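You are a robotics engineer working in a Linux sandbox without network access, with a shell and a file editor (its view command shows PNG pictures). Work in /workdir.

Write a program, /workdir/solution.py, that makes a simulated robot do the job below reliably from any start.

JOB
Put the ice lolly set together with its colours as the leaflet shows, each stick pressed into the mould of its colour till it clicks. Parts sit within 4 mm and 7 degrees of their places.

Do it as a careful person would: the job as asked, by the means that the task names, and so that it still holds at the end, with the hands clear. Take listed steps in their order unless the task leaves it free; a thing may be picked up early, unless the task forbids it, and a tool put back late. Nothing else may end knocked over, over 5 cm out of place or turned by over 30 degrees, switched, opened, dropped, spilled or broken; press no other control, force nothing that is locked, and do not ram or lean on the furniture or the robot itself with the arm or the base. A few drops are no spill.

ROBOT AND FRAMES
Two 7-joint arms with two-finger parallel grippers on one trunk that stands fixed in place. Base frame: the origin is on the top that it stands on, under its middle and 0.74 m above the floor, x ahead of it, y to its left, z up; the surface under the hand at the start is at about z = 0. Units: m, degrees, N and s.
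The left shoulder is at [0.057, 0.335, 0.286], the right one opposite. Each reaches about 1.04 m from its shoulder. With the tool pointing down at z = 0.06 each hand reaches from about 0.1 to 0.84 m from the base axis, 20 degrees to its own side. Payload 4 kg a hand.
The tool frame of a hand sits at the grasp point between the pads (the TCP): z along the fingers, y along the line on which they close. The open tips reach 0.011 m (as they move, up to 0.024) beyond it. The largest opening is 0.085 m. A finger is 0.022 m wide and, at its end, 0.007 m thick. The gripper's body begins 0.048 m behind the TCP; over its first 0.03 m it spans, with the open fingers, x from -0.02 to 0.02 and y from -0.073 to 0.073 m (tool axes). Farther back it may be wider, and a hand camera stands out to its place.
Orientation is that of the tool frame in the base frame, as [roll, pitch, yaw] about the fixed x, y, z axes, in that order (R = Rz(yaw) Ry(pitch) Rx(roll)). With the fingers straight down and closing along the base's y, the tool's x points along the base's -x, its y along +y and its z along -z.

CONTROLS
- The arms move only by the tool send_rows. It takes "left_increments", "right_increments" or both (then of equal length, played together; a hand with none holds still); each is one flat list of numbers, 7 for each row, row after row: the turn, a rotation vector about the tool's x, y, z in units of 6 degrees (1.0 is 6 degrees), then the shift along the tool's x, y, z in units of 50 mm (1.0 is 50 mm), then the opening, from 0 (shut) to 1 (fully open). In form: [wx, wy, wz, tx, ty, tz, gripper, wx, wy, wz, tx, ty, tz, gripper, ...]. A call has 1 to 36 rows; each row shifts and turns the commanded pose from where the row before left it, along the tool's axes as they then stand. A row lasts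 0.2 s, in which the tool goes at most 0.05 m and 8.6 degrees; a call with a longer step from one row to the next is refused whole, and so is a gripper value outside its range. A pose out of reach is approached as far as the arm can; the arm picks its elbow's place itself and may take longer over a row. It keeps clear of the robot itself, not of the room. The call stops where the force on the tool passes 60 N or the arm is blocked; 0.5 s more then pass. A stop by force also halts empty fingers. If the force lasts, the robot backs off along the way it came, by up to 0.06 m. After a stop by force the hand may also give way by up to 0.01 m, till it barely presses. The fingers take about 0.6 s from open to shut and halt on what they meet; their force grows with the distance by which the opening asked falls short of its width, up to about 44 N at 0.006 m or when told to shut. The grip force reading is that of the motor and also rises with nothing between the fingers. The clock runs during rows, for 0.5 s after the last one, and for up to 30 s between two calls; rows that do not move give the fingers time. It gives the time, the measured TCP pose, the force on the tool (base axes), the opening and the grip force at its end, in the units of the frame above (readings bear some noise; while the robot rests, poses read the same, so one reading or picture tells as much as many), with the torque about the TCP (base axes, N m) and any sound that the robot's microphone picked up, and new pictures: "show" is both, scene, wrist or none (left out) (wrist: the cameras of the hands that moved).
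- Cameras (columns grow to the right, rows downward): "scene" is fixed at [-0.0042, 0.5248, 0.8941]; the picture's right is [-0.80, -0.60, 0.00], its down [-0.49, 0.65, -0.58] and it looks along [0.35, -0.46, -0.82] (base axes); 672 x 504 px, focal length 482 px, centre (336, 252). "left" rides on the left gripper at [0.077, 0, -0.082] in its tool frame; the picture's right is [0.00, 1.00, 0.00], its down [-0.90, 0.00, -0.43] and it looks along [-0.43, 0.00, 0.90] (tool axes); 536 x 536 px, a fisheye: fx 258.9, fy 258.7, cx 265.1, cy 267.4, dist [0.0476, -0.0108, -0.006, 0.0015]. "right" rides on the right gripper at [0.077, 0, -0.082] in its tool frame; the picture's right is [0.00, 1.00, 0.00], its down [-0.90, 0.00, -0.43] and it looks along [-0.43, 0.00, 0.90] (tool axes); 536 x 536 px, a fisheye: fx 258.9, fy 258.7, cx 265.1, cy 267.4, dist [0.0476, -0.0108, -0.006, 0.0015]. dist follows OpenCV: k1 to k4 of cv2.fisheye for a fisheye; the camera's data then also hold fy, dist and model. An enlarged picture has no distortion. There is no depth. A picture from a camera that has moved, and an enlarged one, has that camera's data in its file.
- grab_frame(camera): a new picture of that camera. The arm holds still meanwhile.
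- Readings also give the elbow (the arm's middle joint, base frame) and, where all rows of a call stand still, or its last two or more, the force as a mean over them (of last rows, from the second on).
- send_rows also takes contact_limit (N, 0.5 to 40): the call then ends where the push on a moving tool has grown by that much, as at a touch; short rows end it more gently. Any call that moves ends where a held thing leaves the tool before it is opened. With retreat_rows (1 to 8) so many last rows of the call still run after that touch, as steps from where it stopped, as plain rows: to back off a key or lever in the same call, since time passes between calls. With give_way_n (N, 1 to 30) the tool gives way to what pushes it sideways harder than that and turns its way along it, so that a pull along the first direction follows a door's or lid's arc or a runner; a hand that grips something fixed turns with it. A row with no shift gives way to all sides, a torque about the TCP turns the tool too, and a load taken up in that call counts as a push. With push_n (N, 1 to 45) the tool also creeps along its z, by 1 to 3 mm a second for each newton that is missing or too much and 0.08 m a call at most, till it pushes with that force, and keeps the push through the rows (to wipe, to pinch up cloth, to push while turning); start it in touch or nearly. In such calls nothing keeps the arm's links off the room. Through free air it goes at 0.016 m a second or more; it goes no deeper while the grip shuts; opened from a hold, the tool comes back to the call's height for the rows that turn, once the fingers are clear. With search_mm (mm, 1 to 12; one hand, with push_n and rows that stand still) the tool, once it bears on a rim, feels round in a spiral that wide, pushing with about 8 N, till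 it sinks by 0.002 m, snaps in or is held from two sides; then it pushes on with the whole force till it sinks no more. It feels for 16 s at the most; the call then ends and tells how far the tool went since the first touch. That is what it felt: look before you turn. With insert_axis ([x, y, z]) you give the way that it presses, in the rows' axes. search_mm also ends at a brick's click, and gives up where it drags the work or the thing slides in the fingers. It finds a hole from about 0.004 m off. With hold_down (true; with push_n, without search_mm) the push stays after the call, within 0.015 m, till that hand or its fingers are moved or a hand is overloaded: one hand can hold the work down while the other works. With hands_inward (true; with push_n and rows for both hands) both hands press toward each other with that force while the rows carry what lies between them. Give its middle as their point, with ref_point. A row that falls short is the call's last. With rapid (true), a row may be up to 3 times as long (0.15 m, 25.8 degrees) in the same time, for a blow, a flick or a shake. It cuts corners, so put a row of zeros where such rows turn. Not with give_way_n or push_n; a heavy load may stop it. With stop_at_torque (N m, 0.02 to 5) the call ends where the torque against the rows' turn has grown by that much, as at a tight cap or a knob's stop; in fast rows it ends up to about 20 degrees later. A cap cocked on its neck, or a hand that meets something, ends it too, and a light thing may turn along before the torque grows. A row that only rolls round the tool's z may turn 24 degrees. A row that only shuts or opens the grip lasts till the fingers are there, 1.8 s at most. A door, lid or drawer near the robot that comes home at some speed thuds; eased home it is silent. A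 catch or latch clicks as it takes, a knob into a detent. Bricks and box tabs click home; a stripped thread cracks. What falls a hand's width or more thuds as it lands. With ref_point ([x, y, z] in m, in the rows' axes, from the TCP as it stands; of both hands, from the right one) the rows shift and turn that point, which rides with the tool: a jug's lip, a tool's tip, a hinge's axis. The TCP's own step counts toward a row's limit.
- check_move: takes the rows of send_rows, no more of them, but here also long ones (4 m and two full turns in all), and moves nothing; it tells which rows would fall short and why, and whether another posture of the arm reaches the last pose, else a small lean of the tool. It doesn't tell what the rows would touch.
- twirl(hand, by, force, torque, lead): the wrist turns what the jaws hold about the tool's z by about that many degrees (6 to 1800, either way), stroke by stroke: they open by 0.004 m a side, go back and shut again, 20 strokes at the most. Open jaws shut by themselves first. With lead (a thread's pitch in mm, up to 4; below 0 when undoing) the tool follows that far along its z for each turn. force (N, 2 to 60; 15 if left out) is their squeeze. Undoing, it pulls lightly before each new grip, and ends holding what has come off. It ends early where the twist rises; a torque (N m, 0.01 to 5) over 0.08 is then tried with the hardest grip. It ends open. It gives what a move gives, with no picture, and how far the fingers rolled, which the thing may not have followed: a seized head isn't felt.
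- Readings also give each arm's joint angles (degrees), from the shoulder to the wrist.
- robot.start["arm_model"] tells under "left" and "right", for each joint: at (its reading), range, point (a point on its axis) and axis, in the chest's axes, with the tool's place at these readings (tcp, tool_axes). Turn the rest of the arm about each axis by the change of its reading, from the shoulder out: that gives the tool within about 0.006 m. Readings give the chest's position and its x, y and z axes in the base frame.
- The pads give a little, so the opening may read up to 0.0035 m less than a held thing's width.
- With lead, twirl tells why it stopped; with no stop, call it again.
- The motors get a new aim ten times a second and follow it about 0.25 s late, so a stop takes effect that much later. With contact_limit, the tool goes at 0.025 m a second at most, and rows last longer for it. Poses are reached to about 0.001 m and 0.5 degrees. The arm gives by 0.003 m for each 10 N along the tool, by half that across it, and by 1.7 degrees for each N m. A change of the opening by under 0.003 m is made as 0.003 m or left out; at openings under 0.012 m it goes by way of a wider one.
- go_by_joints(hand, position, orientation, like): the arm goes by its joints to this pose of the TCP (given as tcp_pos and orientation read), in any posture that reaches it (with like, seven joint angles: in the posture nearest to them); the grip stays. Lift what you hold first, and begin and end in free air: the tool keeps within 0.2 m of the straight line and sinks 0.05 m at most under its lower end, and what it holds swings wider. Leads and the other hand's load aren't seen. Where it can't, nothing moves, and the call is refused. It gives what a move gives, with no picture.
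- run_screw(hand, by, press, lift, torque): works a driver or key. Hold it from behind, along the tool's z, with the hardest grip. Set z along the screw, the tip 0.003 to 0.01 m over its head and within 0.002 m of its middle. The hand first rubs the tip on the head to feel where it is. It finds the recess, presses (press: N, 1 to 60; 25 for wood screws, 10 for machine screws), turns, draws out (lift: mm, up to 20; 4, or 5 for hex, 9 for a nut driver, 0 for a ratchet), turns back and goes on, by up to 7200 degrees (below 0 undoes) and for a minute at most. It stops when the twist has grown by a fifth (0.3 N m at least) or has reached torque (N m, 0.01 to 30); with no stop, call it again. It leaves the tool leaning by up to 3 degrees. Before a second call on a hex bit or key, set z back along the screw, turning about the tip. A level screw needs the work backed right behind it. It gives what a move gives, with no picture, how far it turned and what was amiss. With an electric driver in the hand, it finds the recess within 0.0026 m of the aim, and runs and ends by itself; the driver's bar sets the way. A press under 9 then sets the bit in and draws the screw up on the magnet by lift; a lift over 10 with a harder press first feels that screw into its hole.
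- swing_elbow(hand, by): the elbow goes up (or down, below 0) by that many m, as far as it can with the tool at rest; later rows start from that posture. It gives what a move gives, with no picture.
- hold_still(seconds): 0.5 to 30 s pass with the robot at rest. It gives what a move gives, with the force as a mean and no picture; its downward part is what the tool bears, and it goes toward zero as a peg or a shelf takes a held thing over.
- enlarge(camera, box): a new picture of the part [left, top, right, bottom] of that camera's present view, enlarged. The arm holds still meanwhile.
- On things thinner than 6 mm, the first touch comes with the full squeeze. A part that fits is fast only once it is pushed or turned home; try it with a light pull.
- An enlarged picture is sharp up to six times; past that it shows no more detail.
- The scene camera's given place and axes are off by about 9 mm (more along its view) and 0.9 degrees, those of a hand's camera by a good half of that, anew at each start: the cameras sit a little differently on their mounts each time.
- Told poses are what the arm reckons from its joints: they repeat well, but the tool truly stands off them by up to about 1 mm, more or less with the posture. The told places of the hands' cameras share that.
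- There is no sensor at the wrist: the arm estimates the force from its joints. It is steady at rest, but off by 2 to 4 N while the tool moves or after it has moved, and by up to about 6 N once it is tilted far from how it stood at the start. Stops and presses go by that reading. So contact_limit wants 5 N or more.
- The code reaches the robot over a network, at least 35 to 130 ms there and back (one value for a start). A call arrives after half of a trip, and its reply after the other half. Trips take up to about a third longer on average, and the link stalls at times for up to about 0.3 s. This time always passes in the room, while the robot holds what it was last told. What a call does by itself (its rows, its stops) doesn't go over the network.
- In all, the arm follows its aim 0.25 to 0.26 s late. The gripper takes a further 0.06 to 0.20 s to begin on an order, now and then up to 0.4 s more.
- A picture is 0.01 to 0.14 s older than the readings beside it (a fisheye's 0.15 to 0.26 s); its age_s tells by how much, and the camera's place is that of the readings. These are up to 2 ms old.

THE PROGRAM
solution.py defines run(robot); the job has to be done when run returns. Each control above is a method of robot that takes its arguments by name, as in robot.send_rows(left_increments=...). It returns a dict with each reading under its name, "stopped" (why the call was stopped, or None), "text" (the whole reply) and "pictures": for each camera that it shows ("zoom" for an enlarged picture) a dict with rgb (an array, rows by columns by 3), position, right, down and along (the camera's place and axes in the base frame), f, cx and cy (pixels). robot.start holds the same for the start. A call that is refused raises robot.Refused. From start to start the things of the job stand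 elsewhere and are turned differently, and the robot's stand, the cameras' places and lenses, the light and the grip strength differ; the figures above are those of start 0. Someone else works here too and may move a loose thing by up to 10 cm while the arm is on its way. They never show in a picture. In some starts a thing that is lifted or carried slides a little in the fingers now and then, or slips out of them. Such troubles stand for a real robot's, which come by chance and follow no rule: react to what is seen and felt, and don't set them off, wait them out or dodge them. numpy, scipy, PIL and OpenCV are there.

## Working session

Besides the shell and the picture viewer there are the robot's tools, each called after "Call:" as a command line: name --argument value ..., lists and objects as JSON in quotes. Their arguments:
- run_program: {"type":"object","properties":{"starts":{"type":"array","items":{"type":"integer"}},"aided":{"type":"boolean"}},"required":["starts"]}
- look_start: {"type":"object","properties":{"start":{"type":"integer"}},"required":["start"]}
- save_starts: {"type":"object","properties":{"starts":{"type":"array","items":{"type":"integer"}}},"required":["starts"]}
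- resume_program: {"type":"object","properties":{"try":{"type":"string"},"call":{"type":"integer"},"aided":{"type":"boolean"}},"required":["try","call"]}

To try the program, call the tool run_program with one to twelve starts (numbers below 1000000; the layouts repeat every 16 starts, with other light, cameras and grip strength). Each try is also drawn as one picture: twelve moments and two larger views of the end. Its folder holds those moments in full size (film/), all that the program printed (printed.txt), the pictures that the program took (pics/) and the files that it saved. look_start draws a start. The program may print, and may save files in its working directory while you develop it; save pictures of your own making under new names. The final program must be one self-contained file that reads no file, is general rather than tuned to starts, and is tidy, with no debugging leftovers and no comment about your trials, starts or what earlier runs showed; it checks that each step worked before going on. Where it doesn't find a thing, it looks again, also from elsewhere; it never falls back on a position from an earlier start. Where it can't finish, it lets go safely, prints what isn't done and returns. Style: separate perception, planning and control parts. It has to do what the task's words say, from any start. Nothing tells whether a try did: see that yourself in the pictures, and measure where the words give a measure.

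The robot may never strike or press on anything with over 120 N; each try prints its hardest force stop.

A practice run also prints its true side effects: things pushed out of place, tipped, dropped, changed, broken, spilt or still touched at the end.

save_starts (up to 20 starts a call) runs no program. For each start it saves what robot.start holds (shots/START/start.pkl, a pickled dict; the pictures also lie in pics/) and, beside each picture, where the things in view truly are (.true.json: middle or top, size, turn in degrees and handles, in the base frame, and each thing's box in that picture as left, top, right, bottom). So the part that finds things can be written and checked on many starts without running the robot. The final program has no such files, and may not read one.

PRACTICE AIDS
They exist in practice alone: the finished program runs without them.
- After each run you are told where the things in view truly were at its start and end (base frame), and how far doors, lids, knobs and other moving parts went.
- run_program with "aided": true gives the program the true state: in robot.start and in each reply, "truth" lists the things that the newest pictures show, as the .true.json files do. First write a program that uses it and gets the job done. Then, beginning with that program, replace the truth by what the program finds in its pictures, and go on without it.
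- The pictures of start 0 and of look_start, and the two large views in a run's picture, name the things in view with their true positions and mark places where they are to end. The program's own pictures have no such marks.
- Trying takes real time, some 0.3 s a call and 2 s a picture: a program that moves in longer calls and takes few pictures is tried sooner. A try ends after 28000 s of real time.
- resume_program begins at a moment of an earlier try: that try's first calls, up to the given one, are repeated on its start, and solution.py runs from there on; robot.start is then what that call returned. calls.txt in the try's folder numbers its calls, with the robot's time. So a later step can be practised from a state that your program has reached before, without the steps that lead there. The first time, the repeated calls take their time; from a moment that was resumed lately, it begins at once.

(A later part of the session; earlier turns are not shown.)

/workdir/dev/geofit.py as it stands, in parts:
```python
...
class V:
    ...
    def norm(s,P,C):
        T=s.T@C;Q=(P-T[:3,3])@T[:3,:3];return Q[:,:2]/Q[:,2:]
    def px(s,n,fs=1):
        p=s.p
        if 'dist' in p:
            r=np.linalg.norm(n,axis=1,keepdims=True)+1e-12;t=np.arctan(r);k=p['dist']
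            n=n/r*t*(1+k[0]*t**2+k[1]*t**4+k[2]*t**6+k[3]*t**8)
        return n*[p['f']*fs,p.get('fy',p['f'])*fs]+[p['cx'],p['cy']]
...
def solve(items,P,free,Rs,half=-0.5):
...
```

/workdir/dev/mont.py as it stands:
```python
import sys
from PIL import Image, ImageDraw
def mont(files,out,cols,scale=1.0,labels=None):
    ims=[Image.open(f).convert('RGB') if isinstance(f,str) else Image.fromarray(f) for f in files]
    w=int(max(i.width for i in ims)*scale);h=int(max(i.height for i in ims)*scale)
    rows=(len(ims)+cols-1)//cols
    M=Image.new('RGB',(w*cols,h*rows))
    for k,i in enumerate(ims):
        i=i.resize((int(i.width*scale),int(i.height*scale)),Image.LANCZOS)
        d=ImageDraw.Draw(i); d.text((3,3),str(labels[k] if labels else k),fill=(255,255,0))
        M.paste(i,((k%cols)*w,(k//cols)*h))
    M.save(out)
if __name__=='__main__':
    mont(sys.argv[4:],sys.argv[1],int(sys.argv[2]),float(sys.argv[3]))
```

View /workdir/view/a.png

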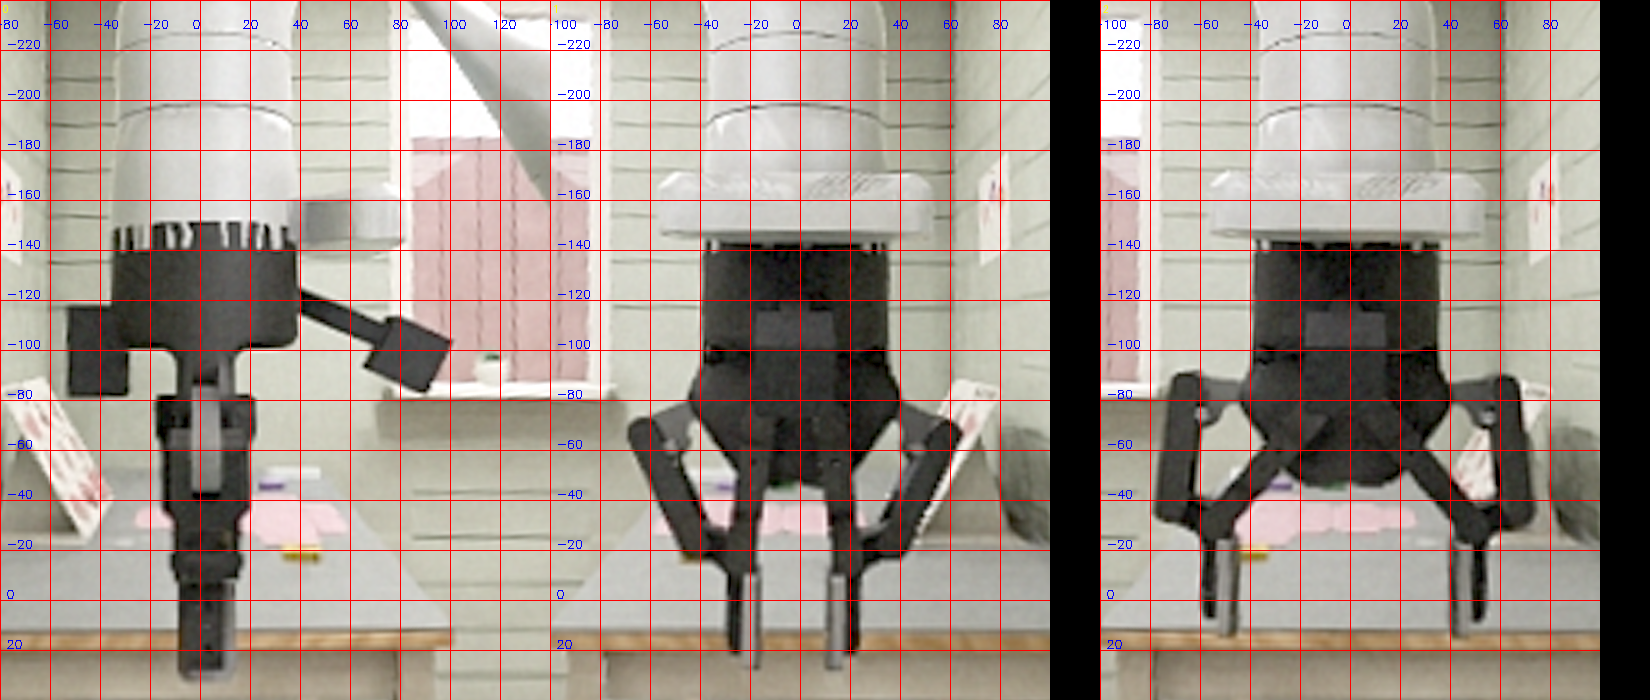

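View /workdir/runs/006_start2/film.png

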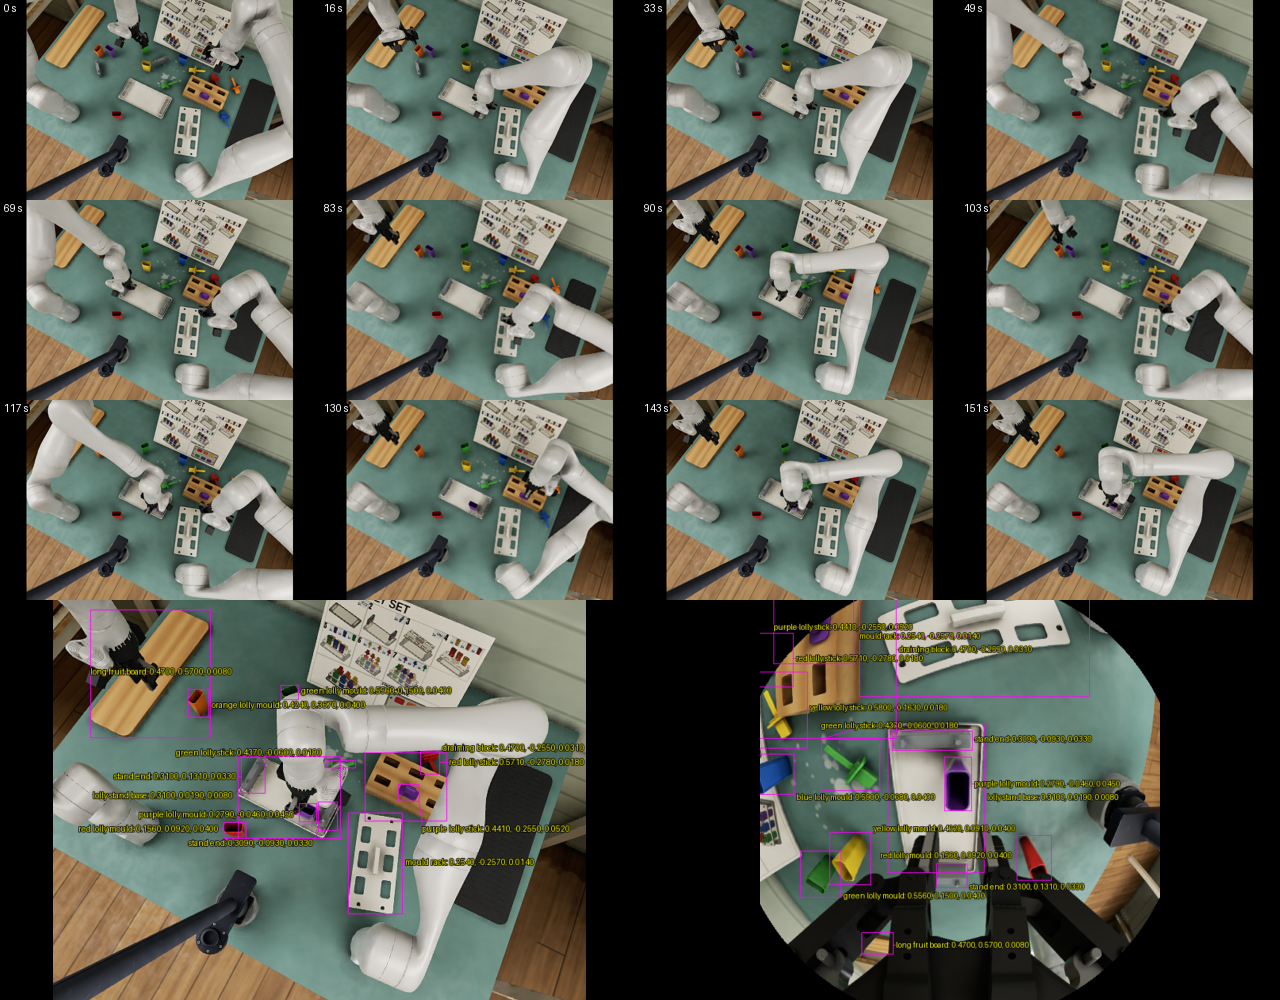

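```bash
cd /workdir
python3 - <<'E'
import pickle,numpy as np
from scipy.spatial.transform import Rotation as Rot
np.set_printoptions(precision=4,suppress=True)
def ray(s,u,v):
    p=pickle.load(open(f'shots/{s}/start.pkl','rb'))['pictures']['scene']
    d=p['along']+p['right']*(u-p['cx'])/p['f']+p['down']*(v-p['cy'])/p['f'];return p['position'],d/np.linalg.norm(d)
def m(s,u,v): return ray(s,(u-470*(s%4))/.7,(v-352*(s//4))/.7)
def tri(R):
    A=sum(np.eye(3)-np.outer(d,d) for o,d in R);b=sum((np.eye(3)-np.outer(d,d))@o for o,d in R);return np.linalg.solve(A,b)
print('pole foot',tri([ray(0,515,312),m(9,610,945),m(11,1545,945),m(2,1105,262),m(3,1728,315)]))
print('ring',tri([ray(0,562,331),m(9,575,950),m(11,1478,947),m(2,1081,293)]))
print('top',tri([ray(1,519,68),m(7,1829,392),m(13,884,1085)]), tri([ray(1,510,22),m(7,1822,360)]))
for s,u,v in [(0,503,338),]:
    o,d=ray(s,u,v);print(o-d*o[2]/d[2])
for s in (0,4,8):
  d=pickle.load(open(f'shots/{s}/start.pkl','rb'))
  for h in('left','right'):
    M=d['arm_model'][h];P=np.array(M['point']);A=np.array(M['axis']);t=np.array(M['tcp']);R=np.array(M['tool_axes']).T
    for i in range(7):
        Q=Rot.from_rotvec(-A[i]*np.radians(M['at'][i])).as_matrix()
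        P[i+1:]=(P[i+1:]-P[i])@Q.T+P[i];A[i+1:]=A[i+1:]@Q.T;t=Q@(t-P[i])+P[i];R=Q@R
    if s==0: print(h,np.c_[P,A],t,R)
    else: print(P[0],d['chest position'],d['chest axes'])
E
```

```text
pole foot [ 0.0079 -0.0085  0.1074]
ring [-0.0763  0.0056  0.1437]
top [-0.1443 -0.0841  0.6971] [-0.1589  0.1027  0.871 ]
[-0.0189 -0.0134  0.    ]
left [[ 0.06    0.33   -0.1283  0.      0.     -1.    ]
 [ 0.06    0.3354  0.     -0.0001  1.      0.    ]
 [ 0.06    0.3418  0.2104  0.0001 -0.      1.    ]
 [ 0.0601  0.3354  0.4208 -0.0002  1.      0.0001]
 [ 0.0601  0.3289  0.6292 -0.     -0.0001  1.    ]
 [ 0.0601  0.3288  0.7351 -0.0002  1.      0.0001]
 [ 0.0601  0.3286  0.9026 -0.0001 -0.0002  1.    ]] [0.06   0.3286 1.0446] [[-1.      0.0002 -0.0001]
 [-0.0002 -1.     -0.0002]
 [-0.0001 -0.0002  1.    ]]
right [[ 0.06   -0.33   -0.1283  0.      0.      1.    ]
 [ 0.06   -0.3354  0.      0.0001  1.      0.    ]
 [ 0.06   -0.3417  0.2104 -0.     -0.     -1.    ]
 [ 0.06   -0.3354  0.4208  0.0001  1.     -0.    ]
 [ 0.06   -0.3289  0.6292 -0.0001 -0.0001 -1.    ]
 [ 0.0601 -0.3287  0.7352  0.0001  1.     -0.0001]
 [ 0.0602 -0.3285  0.9026 -0.0001 -0.0001 -1.    ]] [ 0.0602 -0.3285  1.0447] [[-1.     -0.0001  0.0001]
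 [ 0.0001 -1.      0.0001]
 [ 0.0001  0.0001  1.    ]]
[ 0.06    0.33   -0.1283] [0.0, 0.0001, 0.2857] [[1.0, 0.0004, 0.0], [-0.0004, 1.0, 0.0], [0.0, 0.0, 1.0]]
[ 0.06   -0.33   -0.1283] [0.0, 0.0001, 0.2857] [[1.0, 0.0004, 0.0], [-0.0004, 1.0, 0.0], [0.0, 0.0, 1.0]]
[ 0.06    0.33   -0.1283] [-0.0001, 0.0, 0.2857] [[1.0, 0.0, 0.0], [0.0, 1.0, 0.0], [0.0, 0.0, 1.0]]
[ 0.06   -0.33   -0.1283] [-0.0001, 0.0, 0.2857] [[1.0, 0.0, 0.0], [0.0, 1.0, 0.0], [0.0, 0.0, 1.0]]
```

```bash
cd /workdir; mkdir -p src
cat > src/p1_geometry.py <<'E'
"""Puts the ice lolly set together as its leaflet shows.

Perception fits models of the parts to the hand cameras' pictures, planning picks hands, grips
and paths that clear everything that was seen, control drives the arms, and the job ties them
together: it looks before each grip and each fitting, and checks each step before the next.
Lengths are in metres, angles in degrees, poses are 4 x 4 matrices in the base frame.
"""
import itertools
import math
from collections import namedtuple

import cv2
import numpy as np
from scipy.spatial.transform import Rotation

# ======================================================================================
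# Geometry
# ======================================================================================


def moved(x=0.0, y=0.0, z=0.0):
    pose = np.eye(4)
    pose[:3, 3] = x, y, z
    return pose


def turned(axis, degrees):
    pose = np.eye(4)
    i, j = {'x': (1, 2), 'y': (2, 0), 'z': (0, 1)}[axis]
    cos, sin = math.cos(math.radians(degrees)), math.sin(math.radians(degrees))
    pose[i, i], pose[i, j], pose[j, i], pose[j, j] = cos, -sin, sin, cos
    return pose


def twist(step):
    """The pose of a shift (first three numbers) and a rotation vector in radians (last three)."""
    pose = moved(*step[:3])
    pose[:3, :3] = cv2.Rodrigues(np.array(step[3:], float))[0]
    return pose


def framed(position, z_axis, y_axis):
    """The pose at a position with the given z axis, and its y axis nearest to the given one."""
    z_axis = unit(np.array(z_axis, float))
    y_axis = unit(y_axis - z_axis * np.dot(y_axis, z_axis))
    pose = moved(*position)
    pose[:3, :3] = np.column_stack([np.cross(y_axis, z_axis), y_axis, z_axis])
    return pose


def inverse(pose):
    return np.linalg.inv(pose)


def apply(pose, points):
    return np.asarray(points) @ pose[:3, :3].T + pose[:3, 3]


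def length(vectors):
    return np.linalg.norm(vectors, axis=-1)


def unit(vectors):
    return vectors / np.maximum(length(vectors), 1e-12)[..., None]


def wrapped(degrees):
    return (degrees + 180.0) % 360.0 - 180.0


def heading(pose):
    return math.degrees(math.atan2(pose[1, 0], pose[0, 0]))


def rotation_vector(pose):
    return Rotation.from_matrix(pose[:3, :3]).as_rotvec()


def difference(first, second):
    """The distance and the angle between two poses."""
    step = inverse(first) @ second
    return length(step[:3, 3]), math.degrees(length(rotation_vector(step)))


def angle_between(first, second):
    return np.degrees(np.arccos(np.clip((unit(first) * unit(second)).sum(-1), -1.0, 1.0)))


UP = np.array([0.0, 0.0, 1.0])
HALF_TURN = turned('z', 180)
POINTING_DOWN = turned('y', 180)
CORNERS = np.array(list(itertools.product((-1.0, 1.0), repeat=3)))


class Boxes:
    """A set of oriented boxes."""

    def __init__(self, poses=(), halves=()):
        self.poses = np.reshape(poses, (-1, 4, 4))
        self.halves = np.reshape(halves, (-1, 3))

    def __add__(self, other):
        return Boxes(np.concatenate([self.poses, other.poses]),
                     np.concatenate([self.halves, other.halves]))

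    def placed(self, pose):
        return Boxes(pose @ self.poses, self.halves)

    def corners(self):
        return [apply(pose, CORNERS * half) for pose, half in zip(self.poses, self.halves)]

    def distances(self, points):
        """The distance of each point to each box."""
        local = np.einsum('...kj,kji->...ki', points[..., None, :] - self.poses[:, :3, 3],
                          self.poses[:, :3, :3], optimize=True)
        return length(np.maximum(np.abs(local) - self.halves, 0.0))

    def lowest(self, poses):
        """The height of the lowest corner, with the boxes carried to each of the poses."""
        rows = np.einsum('mj,nji->mni', poses[:, 2], self.poses)
        return (rows[..., 3] - (np.abs(rows[..., :3]) * self.halves).sum(-1)).min(1)

    def clearance(self, poses, others, enough=0.03):
        """The least gap to the other boxes (at most `enough`), when carried to each pose."""
        gaps = np.full(len(poses), enough)
        if not len(others.poses):
            return gaps
        carried = poses[:, None] @ self.poses
        rough = others.distances(carried[..., :3, 3]) - length(self.halves)[:, None]
        at, mine, theirs = np.nonzero(rough < enough)
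        np.minimum.at(gaps, at, separation(carried[at, mine], self.halves[mine],
                                           others.poses[theirs], others.halves[theirs]))
        return gaps


def box(xs, ys, zs):
    """One box between the given bounds."""
    bounds = np.array([xs, ys, zs], float)
    return Boxes(moved(*bounds.mean(1)), np.abs(bounds[:, 1] - bounds[:, 0]) / 2)


def separation(poses_a, a, poses_b, b):
    """The gaps between pairs of boxes along their best separating axis; negative in overlap."""
    rot = np.einsum('pji,pjk->pik', poses_a[:, :3, :3], poses_b[:, :3, :3])
    way = np.einsum('pji,pj->pi', poses_a[:, :3, :3], poses_b[:, :3, 3] - poses_a[:, :3, 3])
    mag = np.abs(rot)
    faces_a = np.abs(way) - a - np.einsum('pik,pk->pi', mag, b)
    faces_b = np.abs(np.einsum('pik,pi->pk', rot, way)) - b - np.einsum('pik,pi->pk', mag, a)
    nxt, prv = [1, 2, 0], [2, 0, 1]
    edges = (np.abs(way[:, prv, None] * rot[:, nxt] - way[:, nxt, None] * rot[:, prv])
             - a[:, nxt, None] * mag[:, prv] - a[:, prv, None] * mag[:, nxt]
             - b[:, None, nxt] * mag[:, :, prv] - b[:, None, prv] * mag[:, :, nxt])
    sine = np.sqrt(np.maximum(1.0 - rot ** 2, 1e-9))
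    edges = np.where(sine > 0.05, edges / sine, -1.0).reshape(-1, 9)
    return np.concatenate([faces_a, faces_b, edges], axis=1).max(1)


E
cat > /tmp/shapes0.py <<'E'
def ring(size_x, size_y, radius, z, x=0.0, y=0.0):
    """The outline of a level rounded rectangle, anticlockwise."""
    angles = np.radians(np.add.outer([0, 90, 180, 270], [0, 30, 60, 90]))
    sides = np.array([[1, 1], [-1, 1], [-1, -1], [1, -1]])
    centres = sides * [size_x / 2 - radius, size_y / 2 - radius] + [x, y]
    flat = centres[:, None] + radius * np.stack([np.cos(angles), np.sin(angles)], axis=-1)
    return np.column_stack([flat.reshape(-1, 2), np.full(16, z)])


def slab(size_x, size_y, radius, bottom, top, x=0.0, y=0.0):
    return np.vstack([ring(size_x, size_y, radius, z, x, y) for z in (bottom, top)])
E
cat > dev/colstat.py <<'E'
import sys,json,pickle
exec(open('/workdir/src/p1_geometry.py').read()); exec(open('/tmp/shapes0.py').read())
sys.path.insert(0,'/workdir/dev')
from geofit import V
import matplotlib; matplotlib.use('Agg'); import matplotlib.pyplot as plt
E
python3 -c "import matplotlib" ; python3 -c "import cv2,scipy,numpy;print(cv2.__version__,scipy.__version__,numpy.__version__)"; python3 -m pip list 2>/dev/null | head -30
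```

```text
4.12.0 1.16.1 2.3.5Traceback (most recent call last):
  File "<string>", line 1, in <module>
    import matplotlib
ModuleNotFoundError: No module named 'matplotlib'
```

```bash
cd /workdir; cat > dev/colstat.py <<'E'
import sys,json,pickle
exec(open('/workdir/src/p1_geometry.py').read()); exec(open('/tmp/shapes0.py').read())
sys.path.insert(0,'/workdir/dev')
from geofit import V
from mont import mont
cols=dict(red=(255,0,0),orange=(255,140,0),yellow=(220,220,0),green=(0,200,0),blue=(0,80,255),purple=(170,0,220),end=(110,110,110),base=(255,255,255),table=(0,200,200),wood=(140,90,40))
canv=[np.zeros((800,800,3),np.uint8) for _ in range(2)]
for s in range(16):
  d=pickle.load(open(f'/workdir/shots/{s}/start.pkl','rb'));row=''
  for h in('left','right'):
    v=V(dict(pic=d['pictures'][h],hand=h,tag='',T=None));tr=json.load(open(f'/workdir/shots/{s}/pics/000_{h}.true.json'))['things']
    img=cv2.GaussianBlur(v.rgb.astype(np.float32),(0,0),1.0)
    hsv=cv2.cvtColor(img/255,cv2.COLOR_RGB2HSV)
    tab=(hsv[...,0]>130)&(hsv[...,0]<205)&(hsv[...,1]>.12)&(hsv[...,1]<.55)&(hsv[...,2]>.15)
    med=np.median(img[tab],0);px={'table':img[tab][::150]}
    wood=(hsv[...,0]>15)&(hsv[...,0]<50)&(hsv[...,1]>.2)&(hsv[...,2]>.2);wood=cv2.erode(wood.astype(np.uint8),np.ones((17,17)))>0;px['wood']=img[wood][::60]
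    for t in tr:
        T=moved(*t['centre'])@turned('z',t['yaw'])@turned('x',t['tilt']);n=t['name'];k=n.split()[0]
        if n.endswith('lolly mould'): P=slab(.036,.016,.005,-.038,.038)
        elif 'stick' in n: P=slab(.026,.012,.002,.01,.044)
        elif 'end' in n: P=slab(.016,.09,.001,-.028,.017);k='end'
        elif 'base' in n: P=slab(.26,.12,.001,0,0.001);k='base'
        else: continue
        p=v.px(v.norm(apply(T,P),np.eye(4)))
        if p[:,1].max()>330 or length(p-268).max()>262: continue
        m=np.zeros((536,536),np.uint8);cv2.fillConvexPoly(m,cv2.convexHull(p.astype(np.int32)),1);m=cv2.erode(m,np.ones((9,9)))>0
        px[k]=np.vstack([px.get(k,np.zeros((0,3))),img[m][::(60 if k=='base' else 5)]])
    w=np.median(px['base'],0) if len(px.get('base',[])) else None
    row+=f" {h[0]} table {med.round()} white {None if w is None else w.round()}"
    for k,c in px.items():
        c=c*np.array([85,115,108])/med
        tot=c.sum(1)+15;a=(c[:,0]-c[:,1])/tot;b=((c[:,0]+c[:,1])/2-c[:,2])/tot
        for x,y in zip(a,b): cv2.circle(canv[0],(int(400+x*480),int(400-y*480)),1,cols[k],-1)
        if k in('end','base','table'):
            for x,y in zip(a,tot/3): cv2.circle(canv[1],(int(500+x*2000),int(790-y*2.6)),1,cols[k],-1)
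  print(s,row)
for c in canv[:1]:
    for x in np.arange(-.8,.81,.1): cv2.line(c,(int(400+x*480),0),(int(400+x*480),800),(50,50,50) if abs(x)>.01 else (120,120,120));cv2.line(c,(0,int(400+x*480)),(800,int(400+x*480)),(50,50,50) if abs(x)>.01 else (120,120,120))
for x in np.arange(-.2,.11,.05): cv2.line(canv[1],(int(500+x*2000),0),(int(500+x*2000),800),(50,50,50) if abs(x)>.01 else (120,120,120))
for y in range(0,300,50): cv2.line(canv[1],(0,int(790-y*2.6)),(800,int(790-y*2.6)),(50,50,50))
mont(canv,'/workdir/view/a.png',2,1)
E
python3 dev/colstat.py
```

```text
0  l table [ 88. 118. 110.] white None r table [133. 167. 150.] white [254. 254. 248.]
1  l table [ 77. 101.  95.] white None r table [ 85. 117. 112.] white [207. 209. 203.]
2  l table [ 96. 127. 116.] white [224. 220. 210.] r table [ 97. 132. 122.] white None
3  l table [108. 145. 139.] white None r table [102. 137. 136.] white [220. 219. 219.]
4  l table [ 85. 112. 100.] white None r table [121. 152. 134.] white None
5  l table [ 93. 123. 110.] white None r table [ 85. 114. 103.] white None
6  l table [ 95. 129. 122.] white None r table [109. 148. 140.] white [226. 229. 224.]
7  l table [107. 144. 135.] white None r table [ 99. 134. 127.] white None
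8  l table [ 91. 120. 108.] white None r table [113. 149. 138.] white None
9  l table [ 91. 128. 119.] white None r table [ 87. 121. 110.] white None
10  l table [102. 132. 116.] white None r table [116. 148. 131.] white [246. 243. 231.]
11  l table [ 90. 117. 105.] white None r table [ 82. 107.  96.] white None
12  l table [116. 151. 142.] white [226. 225. 219.] r table [120. 154. 142.] white [227. 224. 212.]
13  l table [ 82. 112. 107.] white None r table [ 76. 109. 104.] white None
14  l table [111. 141. 128.] white None r table [101. 133. 121.] white None
15  l table [ 99. 131. 120.] white None r table [ 90. 123. 111.] white None
```

View /workdir/view/a.png

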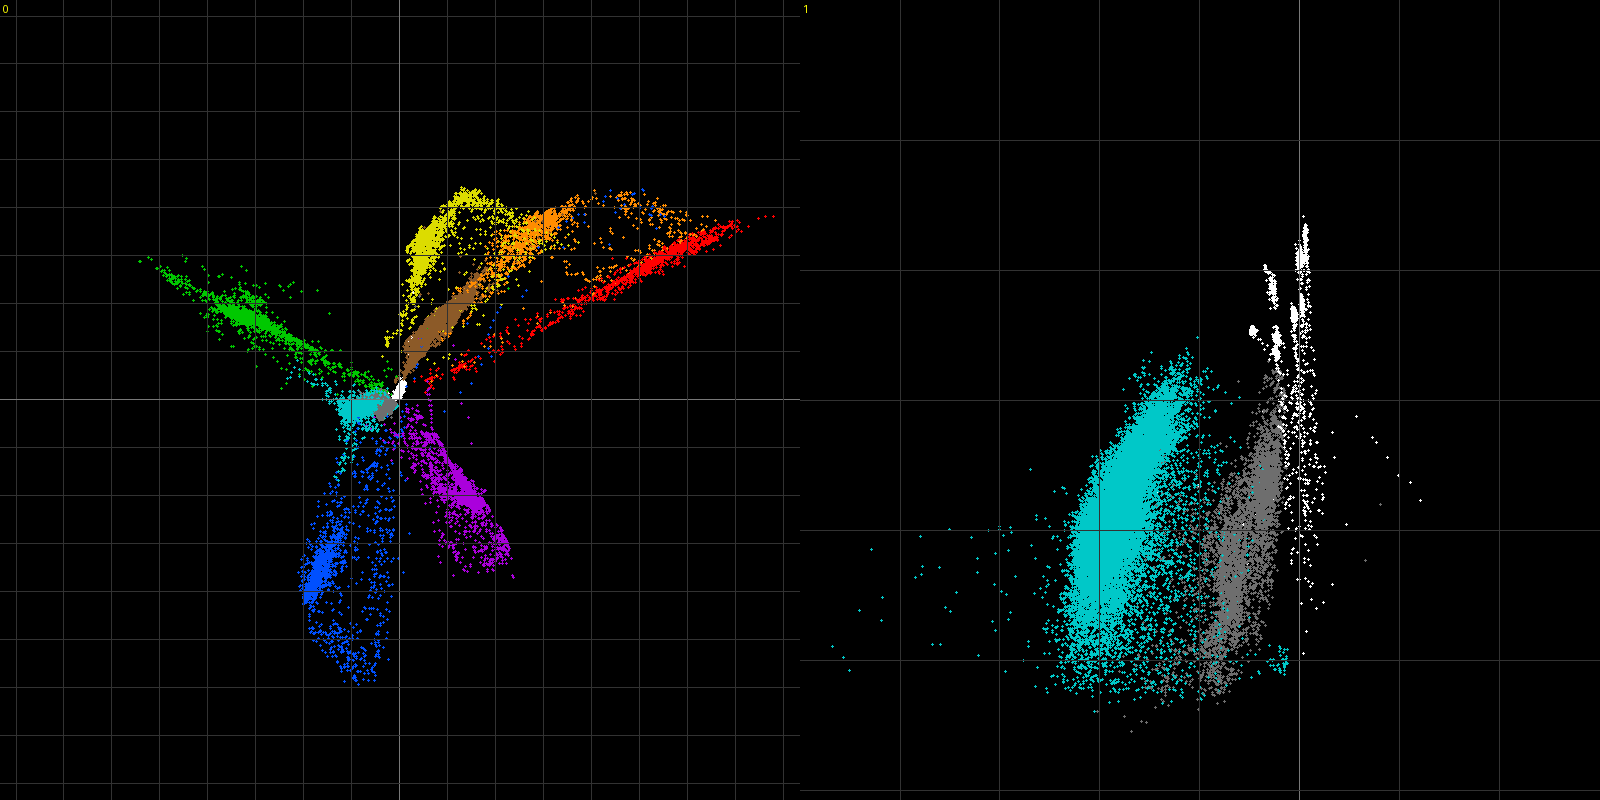

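```bash
cd /workdir; ls; ls src dev; cat src/p1_geometry.py; cat /tmp/shapes0.py; cat dev/explib.py
```

```text
dev
pics
runs
shots
solution.py
src
start0
view
dev:
colstat.py
explib.py
geofit.py
geofit2.py
geofit3.py
geofit4.py
mont.py

src:
p1_geometry.py
"""Puts the ice lolly set together as its leaflet shows.

Perception fits models of the parts to the hand cameras' pictures, planning picks hands, grips
and paths that clear everything that was seen, control drives the arms, and the job ties them
together: it looks before each grip and each fitting, and checks each step before the next.
Lengths are in metres, angles in degrees, poses are 4 x 4 matrices in the base frame.
"""
import itertools
import math
from collections import namedtuple

import cv2
import numpy as np
from scipy.spatial.transform import Rotation

# ======================================================================================
# Geometry
# ======================================================================================


def moved(x=0.0, y=0.0, z=0.0):
    pose = np.eye(4)
    pose[:3, 3] = x, y, z
    return pose


def turned(axis, degrees):
    pose = np.eye(4)
    i, j = {'x': (1, 2), 'y': (2, 0), 'z': (0, 1)}[axis]
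    cos, sin = math.cos(math.radians(degrees)), math.sin(math.radians(degrees))
    pose[i, i], pose[i, j], pose[j, i], pose[j, j] = cos, -sin, sin, cos
    return pose


def twist(step):
    """The pose of a shift (first three numbers) and a rotation vector in radians (last three)."""
    pose = moved(*step[:3])
    pose[:3, :3] = cv2.Rodrigues(np.array(step[3:], float))[0]
    return pose


def framed(position, z_axis, y_axis):
    """The pose at a position with the given z axis, and its y axis nearest to the given one."""
    z_axis = unit(np.array(z_axis, float))
    y_axis = unit(y_axis - z_axis * np.dot(y_axis, z_axis))
    pose = moved(*position)
    pose[:3, :3] = np.column_stack([np.cross(y_axis, z_axis), y_axis, z_axis])
    return pose


def inverse(pose):
    return np.linalg.inv(pose)


def apply(pose, points):
    return np.asarray(points) @ pose[:3, :3].T + pose[:3, 3]


def length(vectors):
    return np.linalg.norm(vectors, axis=-1)


def unit(vectors):
    return vectors / np.maximum(length(vectors), 1e-12)[..., None]


def wrapped(degrees):
    return (degrees + 180.0) % 360.0 - 180.0


def heading(pose):
    return math.degrees(math.atan2(pose[1, 0], pose[0, 0]))


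def rotation_vector(pose):
    return Rotation.from_matrix(pose[:3, :3]).as_rotvec()


def difference(first, second):
    """The distance and the angle between two poses."""
    step = inverse(first) @ second
    return length(step[:3, 3]), math.degrees(length(rotation_vector(step)))


def angle_between(first, second):
    return np.degrees(np.arccos(np.clip((unit(first) * unit(second)).sum(-1), -1.0, 1.0)))


UP = np.array([0.0, 0.0, 1.0])
HALF_TURN = turned('z', 180)
POINTING_DOWN = turned('y', 180)
CORNERS = np.array(list(itertools.product((-1.0, 1.0), repeat=3)))


class Boxes:
    """A set of oriented boxes."""

    def __init__(self, poses=(), halves=()):
        self.poses = np.reshape(poses, (-1, 4, 4))
        self.halves = np.reshape(halves, (-1, 3))

    def __add__(self, other):
        return Boxes(np.concatenate([self.poses, other.poses]),
                     np.concatenate([self.halves, other.halves]))

    def placed(self, pose):
        return Boxes(pose @ self.poses, self.halves)

    def corners(self):
        return [apply(pose, CORNERS * half) for pose, half in zip(self.poses, self.halves)]

    def distances(self, points):
        """The distance of each point to each box."""
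        local = np.einsum('...kj,kji->...ki', points[..., None, :] - self.poses[:, :3, 3],
                          self.poses[:, :3, :3], optimize=True)
        return length(np.maximum(np.abs(local) - self.halves, 0.0))

    def lowest(self, poses):
        """The height of the lowest corner, with the boxes carried to each of the poses."""
        rows = np.einsum('mj,nji->mni', poses[:, 2], self.poses)
        return (rows[..., 3] - (np.abs(rows[..., :3]) * self.halves).sum(-1)).min(1)

    def clearance(self, poses, others, enough=0.03):
        """The least gap to the other boxes (at most `enough`), when carried to each pose."""
        gaps = np.full(len(poses), enough)
        if not len(others.poses):
            return gaps
        carried = poses[:, None] @ self.poses
        rough = others.distances(carried[..., :3, 3]) - length(self.halves)[:, None]
        at, mine, theirs = np.nonzero(rough < enough)
        np.minimum.at(gaps, at, separation(carried[at, mine], self.halves[mine],
                                           others.poses[theirs], others.halves[theirs]))
        return gaps


def box(xs, ys, zs):
    """One box between the given bounds."""
    bounds = np.array([xs, ys, zs], float)
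    return Boxes(moved(*bounds.mean(1)), np.abs(bounds[:, 1] - bounds[:, 0]) / 2)


def separation(poses_a, a, poses_b, b):
    """The gaps between pairs of boxes along their best separating axis; negative in overlap."""
    rot = np.einsum('pji,pjk->pik', poses_a[:, :3, :3], poses_b[:, :3, :3])
    way = np.einsum('pji,pj->pi', poses_a[:, :3, :3], poses_b[:, :3, 3] - poses_a[:, :3, 3])
    mag = np.abs(rot)
    faces_a = np.abs(way) - a - np.einsum('pik,pk->pi', mag, b)
    faces_b = np.abs(np.einsum('pik,pi->pk', rot, way)) - b - np.einsum('pik,pi->pk', mag, a)
    nxt, prv = [1, 2, 0], [2, 0, 1]
    edges = (np.abs(way[:, prv, None] * rot[:, nxt] - way[:, nxt, None] * rot[:, prv])
             - a[:, nxt, None] * mag[:, prv] - a[:, prv, None] * mag[:, nxt]
             - b[:, None, nxt] * mag[:, :, prv] - b[:, None, prv] * mag[:, :, nxt])
    sine = np.sqrt(np.maximum(1.0 - rot ** 2, 1e-9))
    edges = np.where(sine > 0.05, edges / sine, -1.0).reshape(-1, 9)
    return np.concatenate([faces_a, faces_b, edges], axis=1).max(1)


def ring(size_x, size_y, radius, z, x=0.0, y=0.0):
    """The outline of a level rounded rectangle, anticlockwise."""
    angles = np.radians(np.add.outer([0, 90, 180, 270], [0, 30, 60, 90]))
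    sides = np.array([[1, 1], [-1, 1], [-1, -1], [1, -1]])
    centres = sides * [size_x / 2 - radius, size_y / 2 - radius] + [x, y]
    flat = centres[:, None] + radius * np.stack([np.cos(angles), np.sin(angles)], axis=-1)
    return np.column_stack([flat.reshape(-1, 2), np.full(16, z)])


def slab(size_x, size_y, radius, bottom, top, x=0.0, y=0.0):
    return np.vstack([ring(size_x, size_y, radius, z, x, y) for z in (bottom, top)])
import numpy as np, time, pickle, math
from scipy.spatial.transform import Rotation as Rot
CAM_T=np.array([0.077,0,-0.082]); 
def pose(r,h):
    T=np.eye(4); T[:3,:3]=Rot.from_euler('xyz',r[h+'_orientation'],degrees=True).as_matrix(); T[:3,3]=r[h+'_tcp_pos']; return T
def down(p,yaw=0,pitch=0,roll=0):
    T=np.eye(4); T[:3,:3]=(Rot.from_euler('z',yaw,degrees=True)*Rot.from_euler('y',pitch,degrees=True)*Rot.from_euler('x',roll,degrees=True)).as_matrix()@np.diag([-1.,1,-1]); T[:3,3]=p; return T
def rows(T0,T1,g,step=0.045,turn=8.0,nmin=1):
    rv=Rot.from_matrix(T0[:3,:3].T@T1[:3,:3]).as_rotvec(); d=T1[:3,3]-T0[:3,3]
    n=max(nmin,int(math.ceil(max(np.linalg.norm(d)/step,np.degrees(np.linalg.norm(rv))/turn))))
    out=[];R=T0[:3,:3]
    for i in range(n):
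        out.append(list(np.degrees(rv/n)/6)+list(R.T@d/n/0.05)+[g])
        R=R@Rot.from_rotvec(rv/n).as_matrix()
    return out
class B:
    def __init__(s,robot):
        s.r=robot; s.last=dict(robot.start); s.g={'left':1.0,'right':1.0}; s.shots=[]
    def T(s,h): return pose(s.last,h)
    def send(s,h,rw,**k):
        for i in range(0,len(rw),36):
            r=s.r.send_rows(**{h+'_increments':[float(x) for q in rw[i:i+36] for x in q]},**k)
            s.last.update(r)
            if r['stopped']: print('STOP',r['stopped']); break
        return r
    def move(s,h,T,g=None,step=0.045,turn=8.0,nmin=1,**k):
        if g is not None: s.g[h]=g
        r=s.send(h,rows(s.T(h),T,s.g[h],step,turn,nmin),**k)
        E=np.linalg.inv(T)@s.T(h)
        print(h,'t',r['time_s'],'err mm',np.round((s.T(h)[:3,3]-T[:3,3])*1000,1),'deg',np.round(np.degrees(Rot.from_matrix(E[:3,:3]).as_rotvec()),2),'F',r[h+'_contact_force'],'w',r[h+'_gripper_width'])
        return r
    def grip(s,h,g):
        s.g[h]=g; return s.send(h,[[0]*6+[g]])
    def shot(s,h,tag,box=None):
        r=s.r.grab_frame(camera=h) if box is None else s.r.enlarge(camera=h,box=box)
        p=r['pictures'][h if box is None else 'zoom']
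        s.shots.append(dict(tag=tag,hand=h,pic=p,T=s.T(h),truth=r.get('truth'),w=s.last[h+'_gripper_width']))
        return p
    def save(s,n): pickle.dump(s.shots,open(n,'wb'))
def viewpose(target,dist,yaw,elev_tilt):
    "camera axis passes through target; elev_tilt: angle of the camera axis from the vertical"
    T=down([0,0,0],yaw,-(elev_tilt-25.5))
    al=T[:3,:3]@np.array([-0.4305,0,0.9026])
    T[:3,3]=np.array(target)-al*dist-T[:3,:3]@CAM_T
    return T
def say(r,h,tag=''):
    t=[l for l in r['text'].split('\n') if not l.startswith(('left','right','chest','time_s')) or 'went' in l]
    print(' ',tag,r['time_s'],r[h+'_tcp_pos'],r[h+'_orientation'],'F',r[h+'_contact_force'],'M',r[h+'_wrist_torque'],'w',r[h+'_gripper_width'],r[h+'_grasp_force'],t)
def tru(b,h,name):
    r=b.r.grab_frame(camera='scene')
    print('   truth',[(t['name'],t['centre'],t['yaw'],t['tilt']) for t in r['truth'] if name in t['name']])
    return [t for t in r['truth'] if name in t['name']]
```

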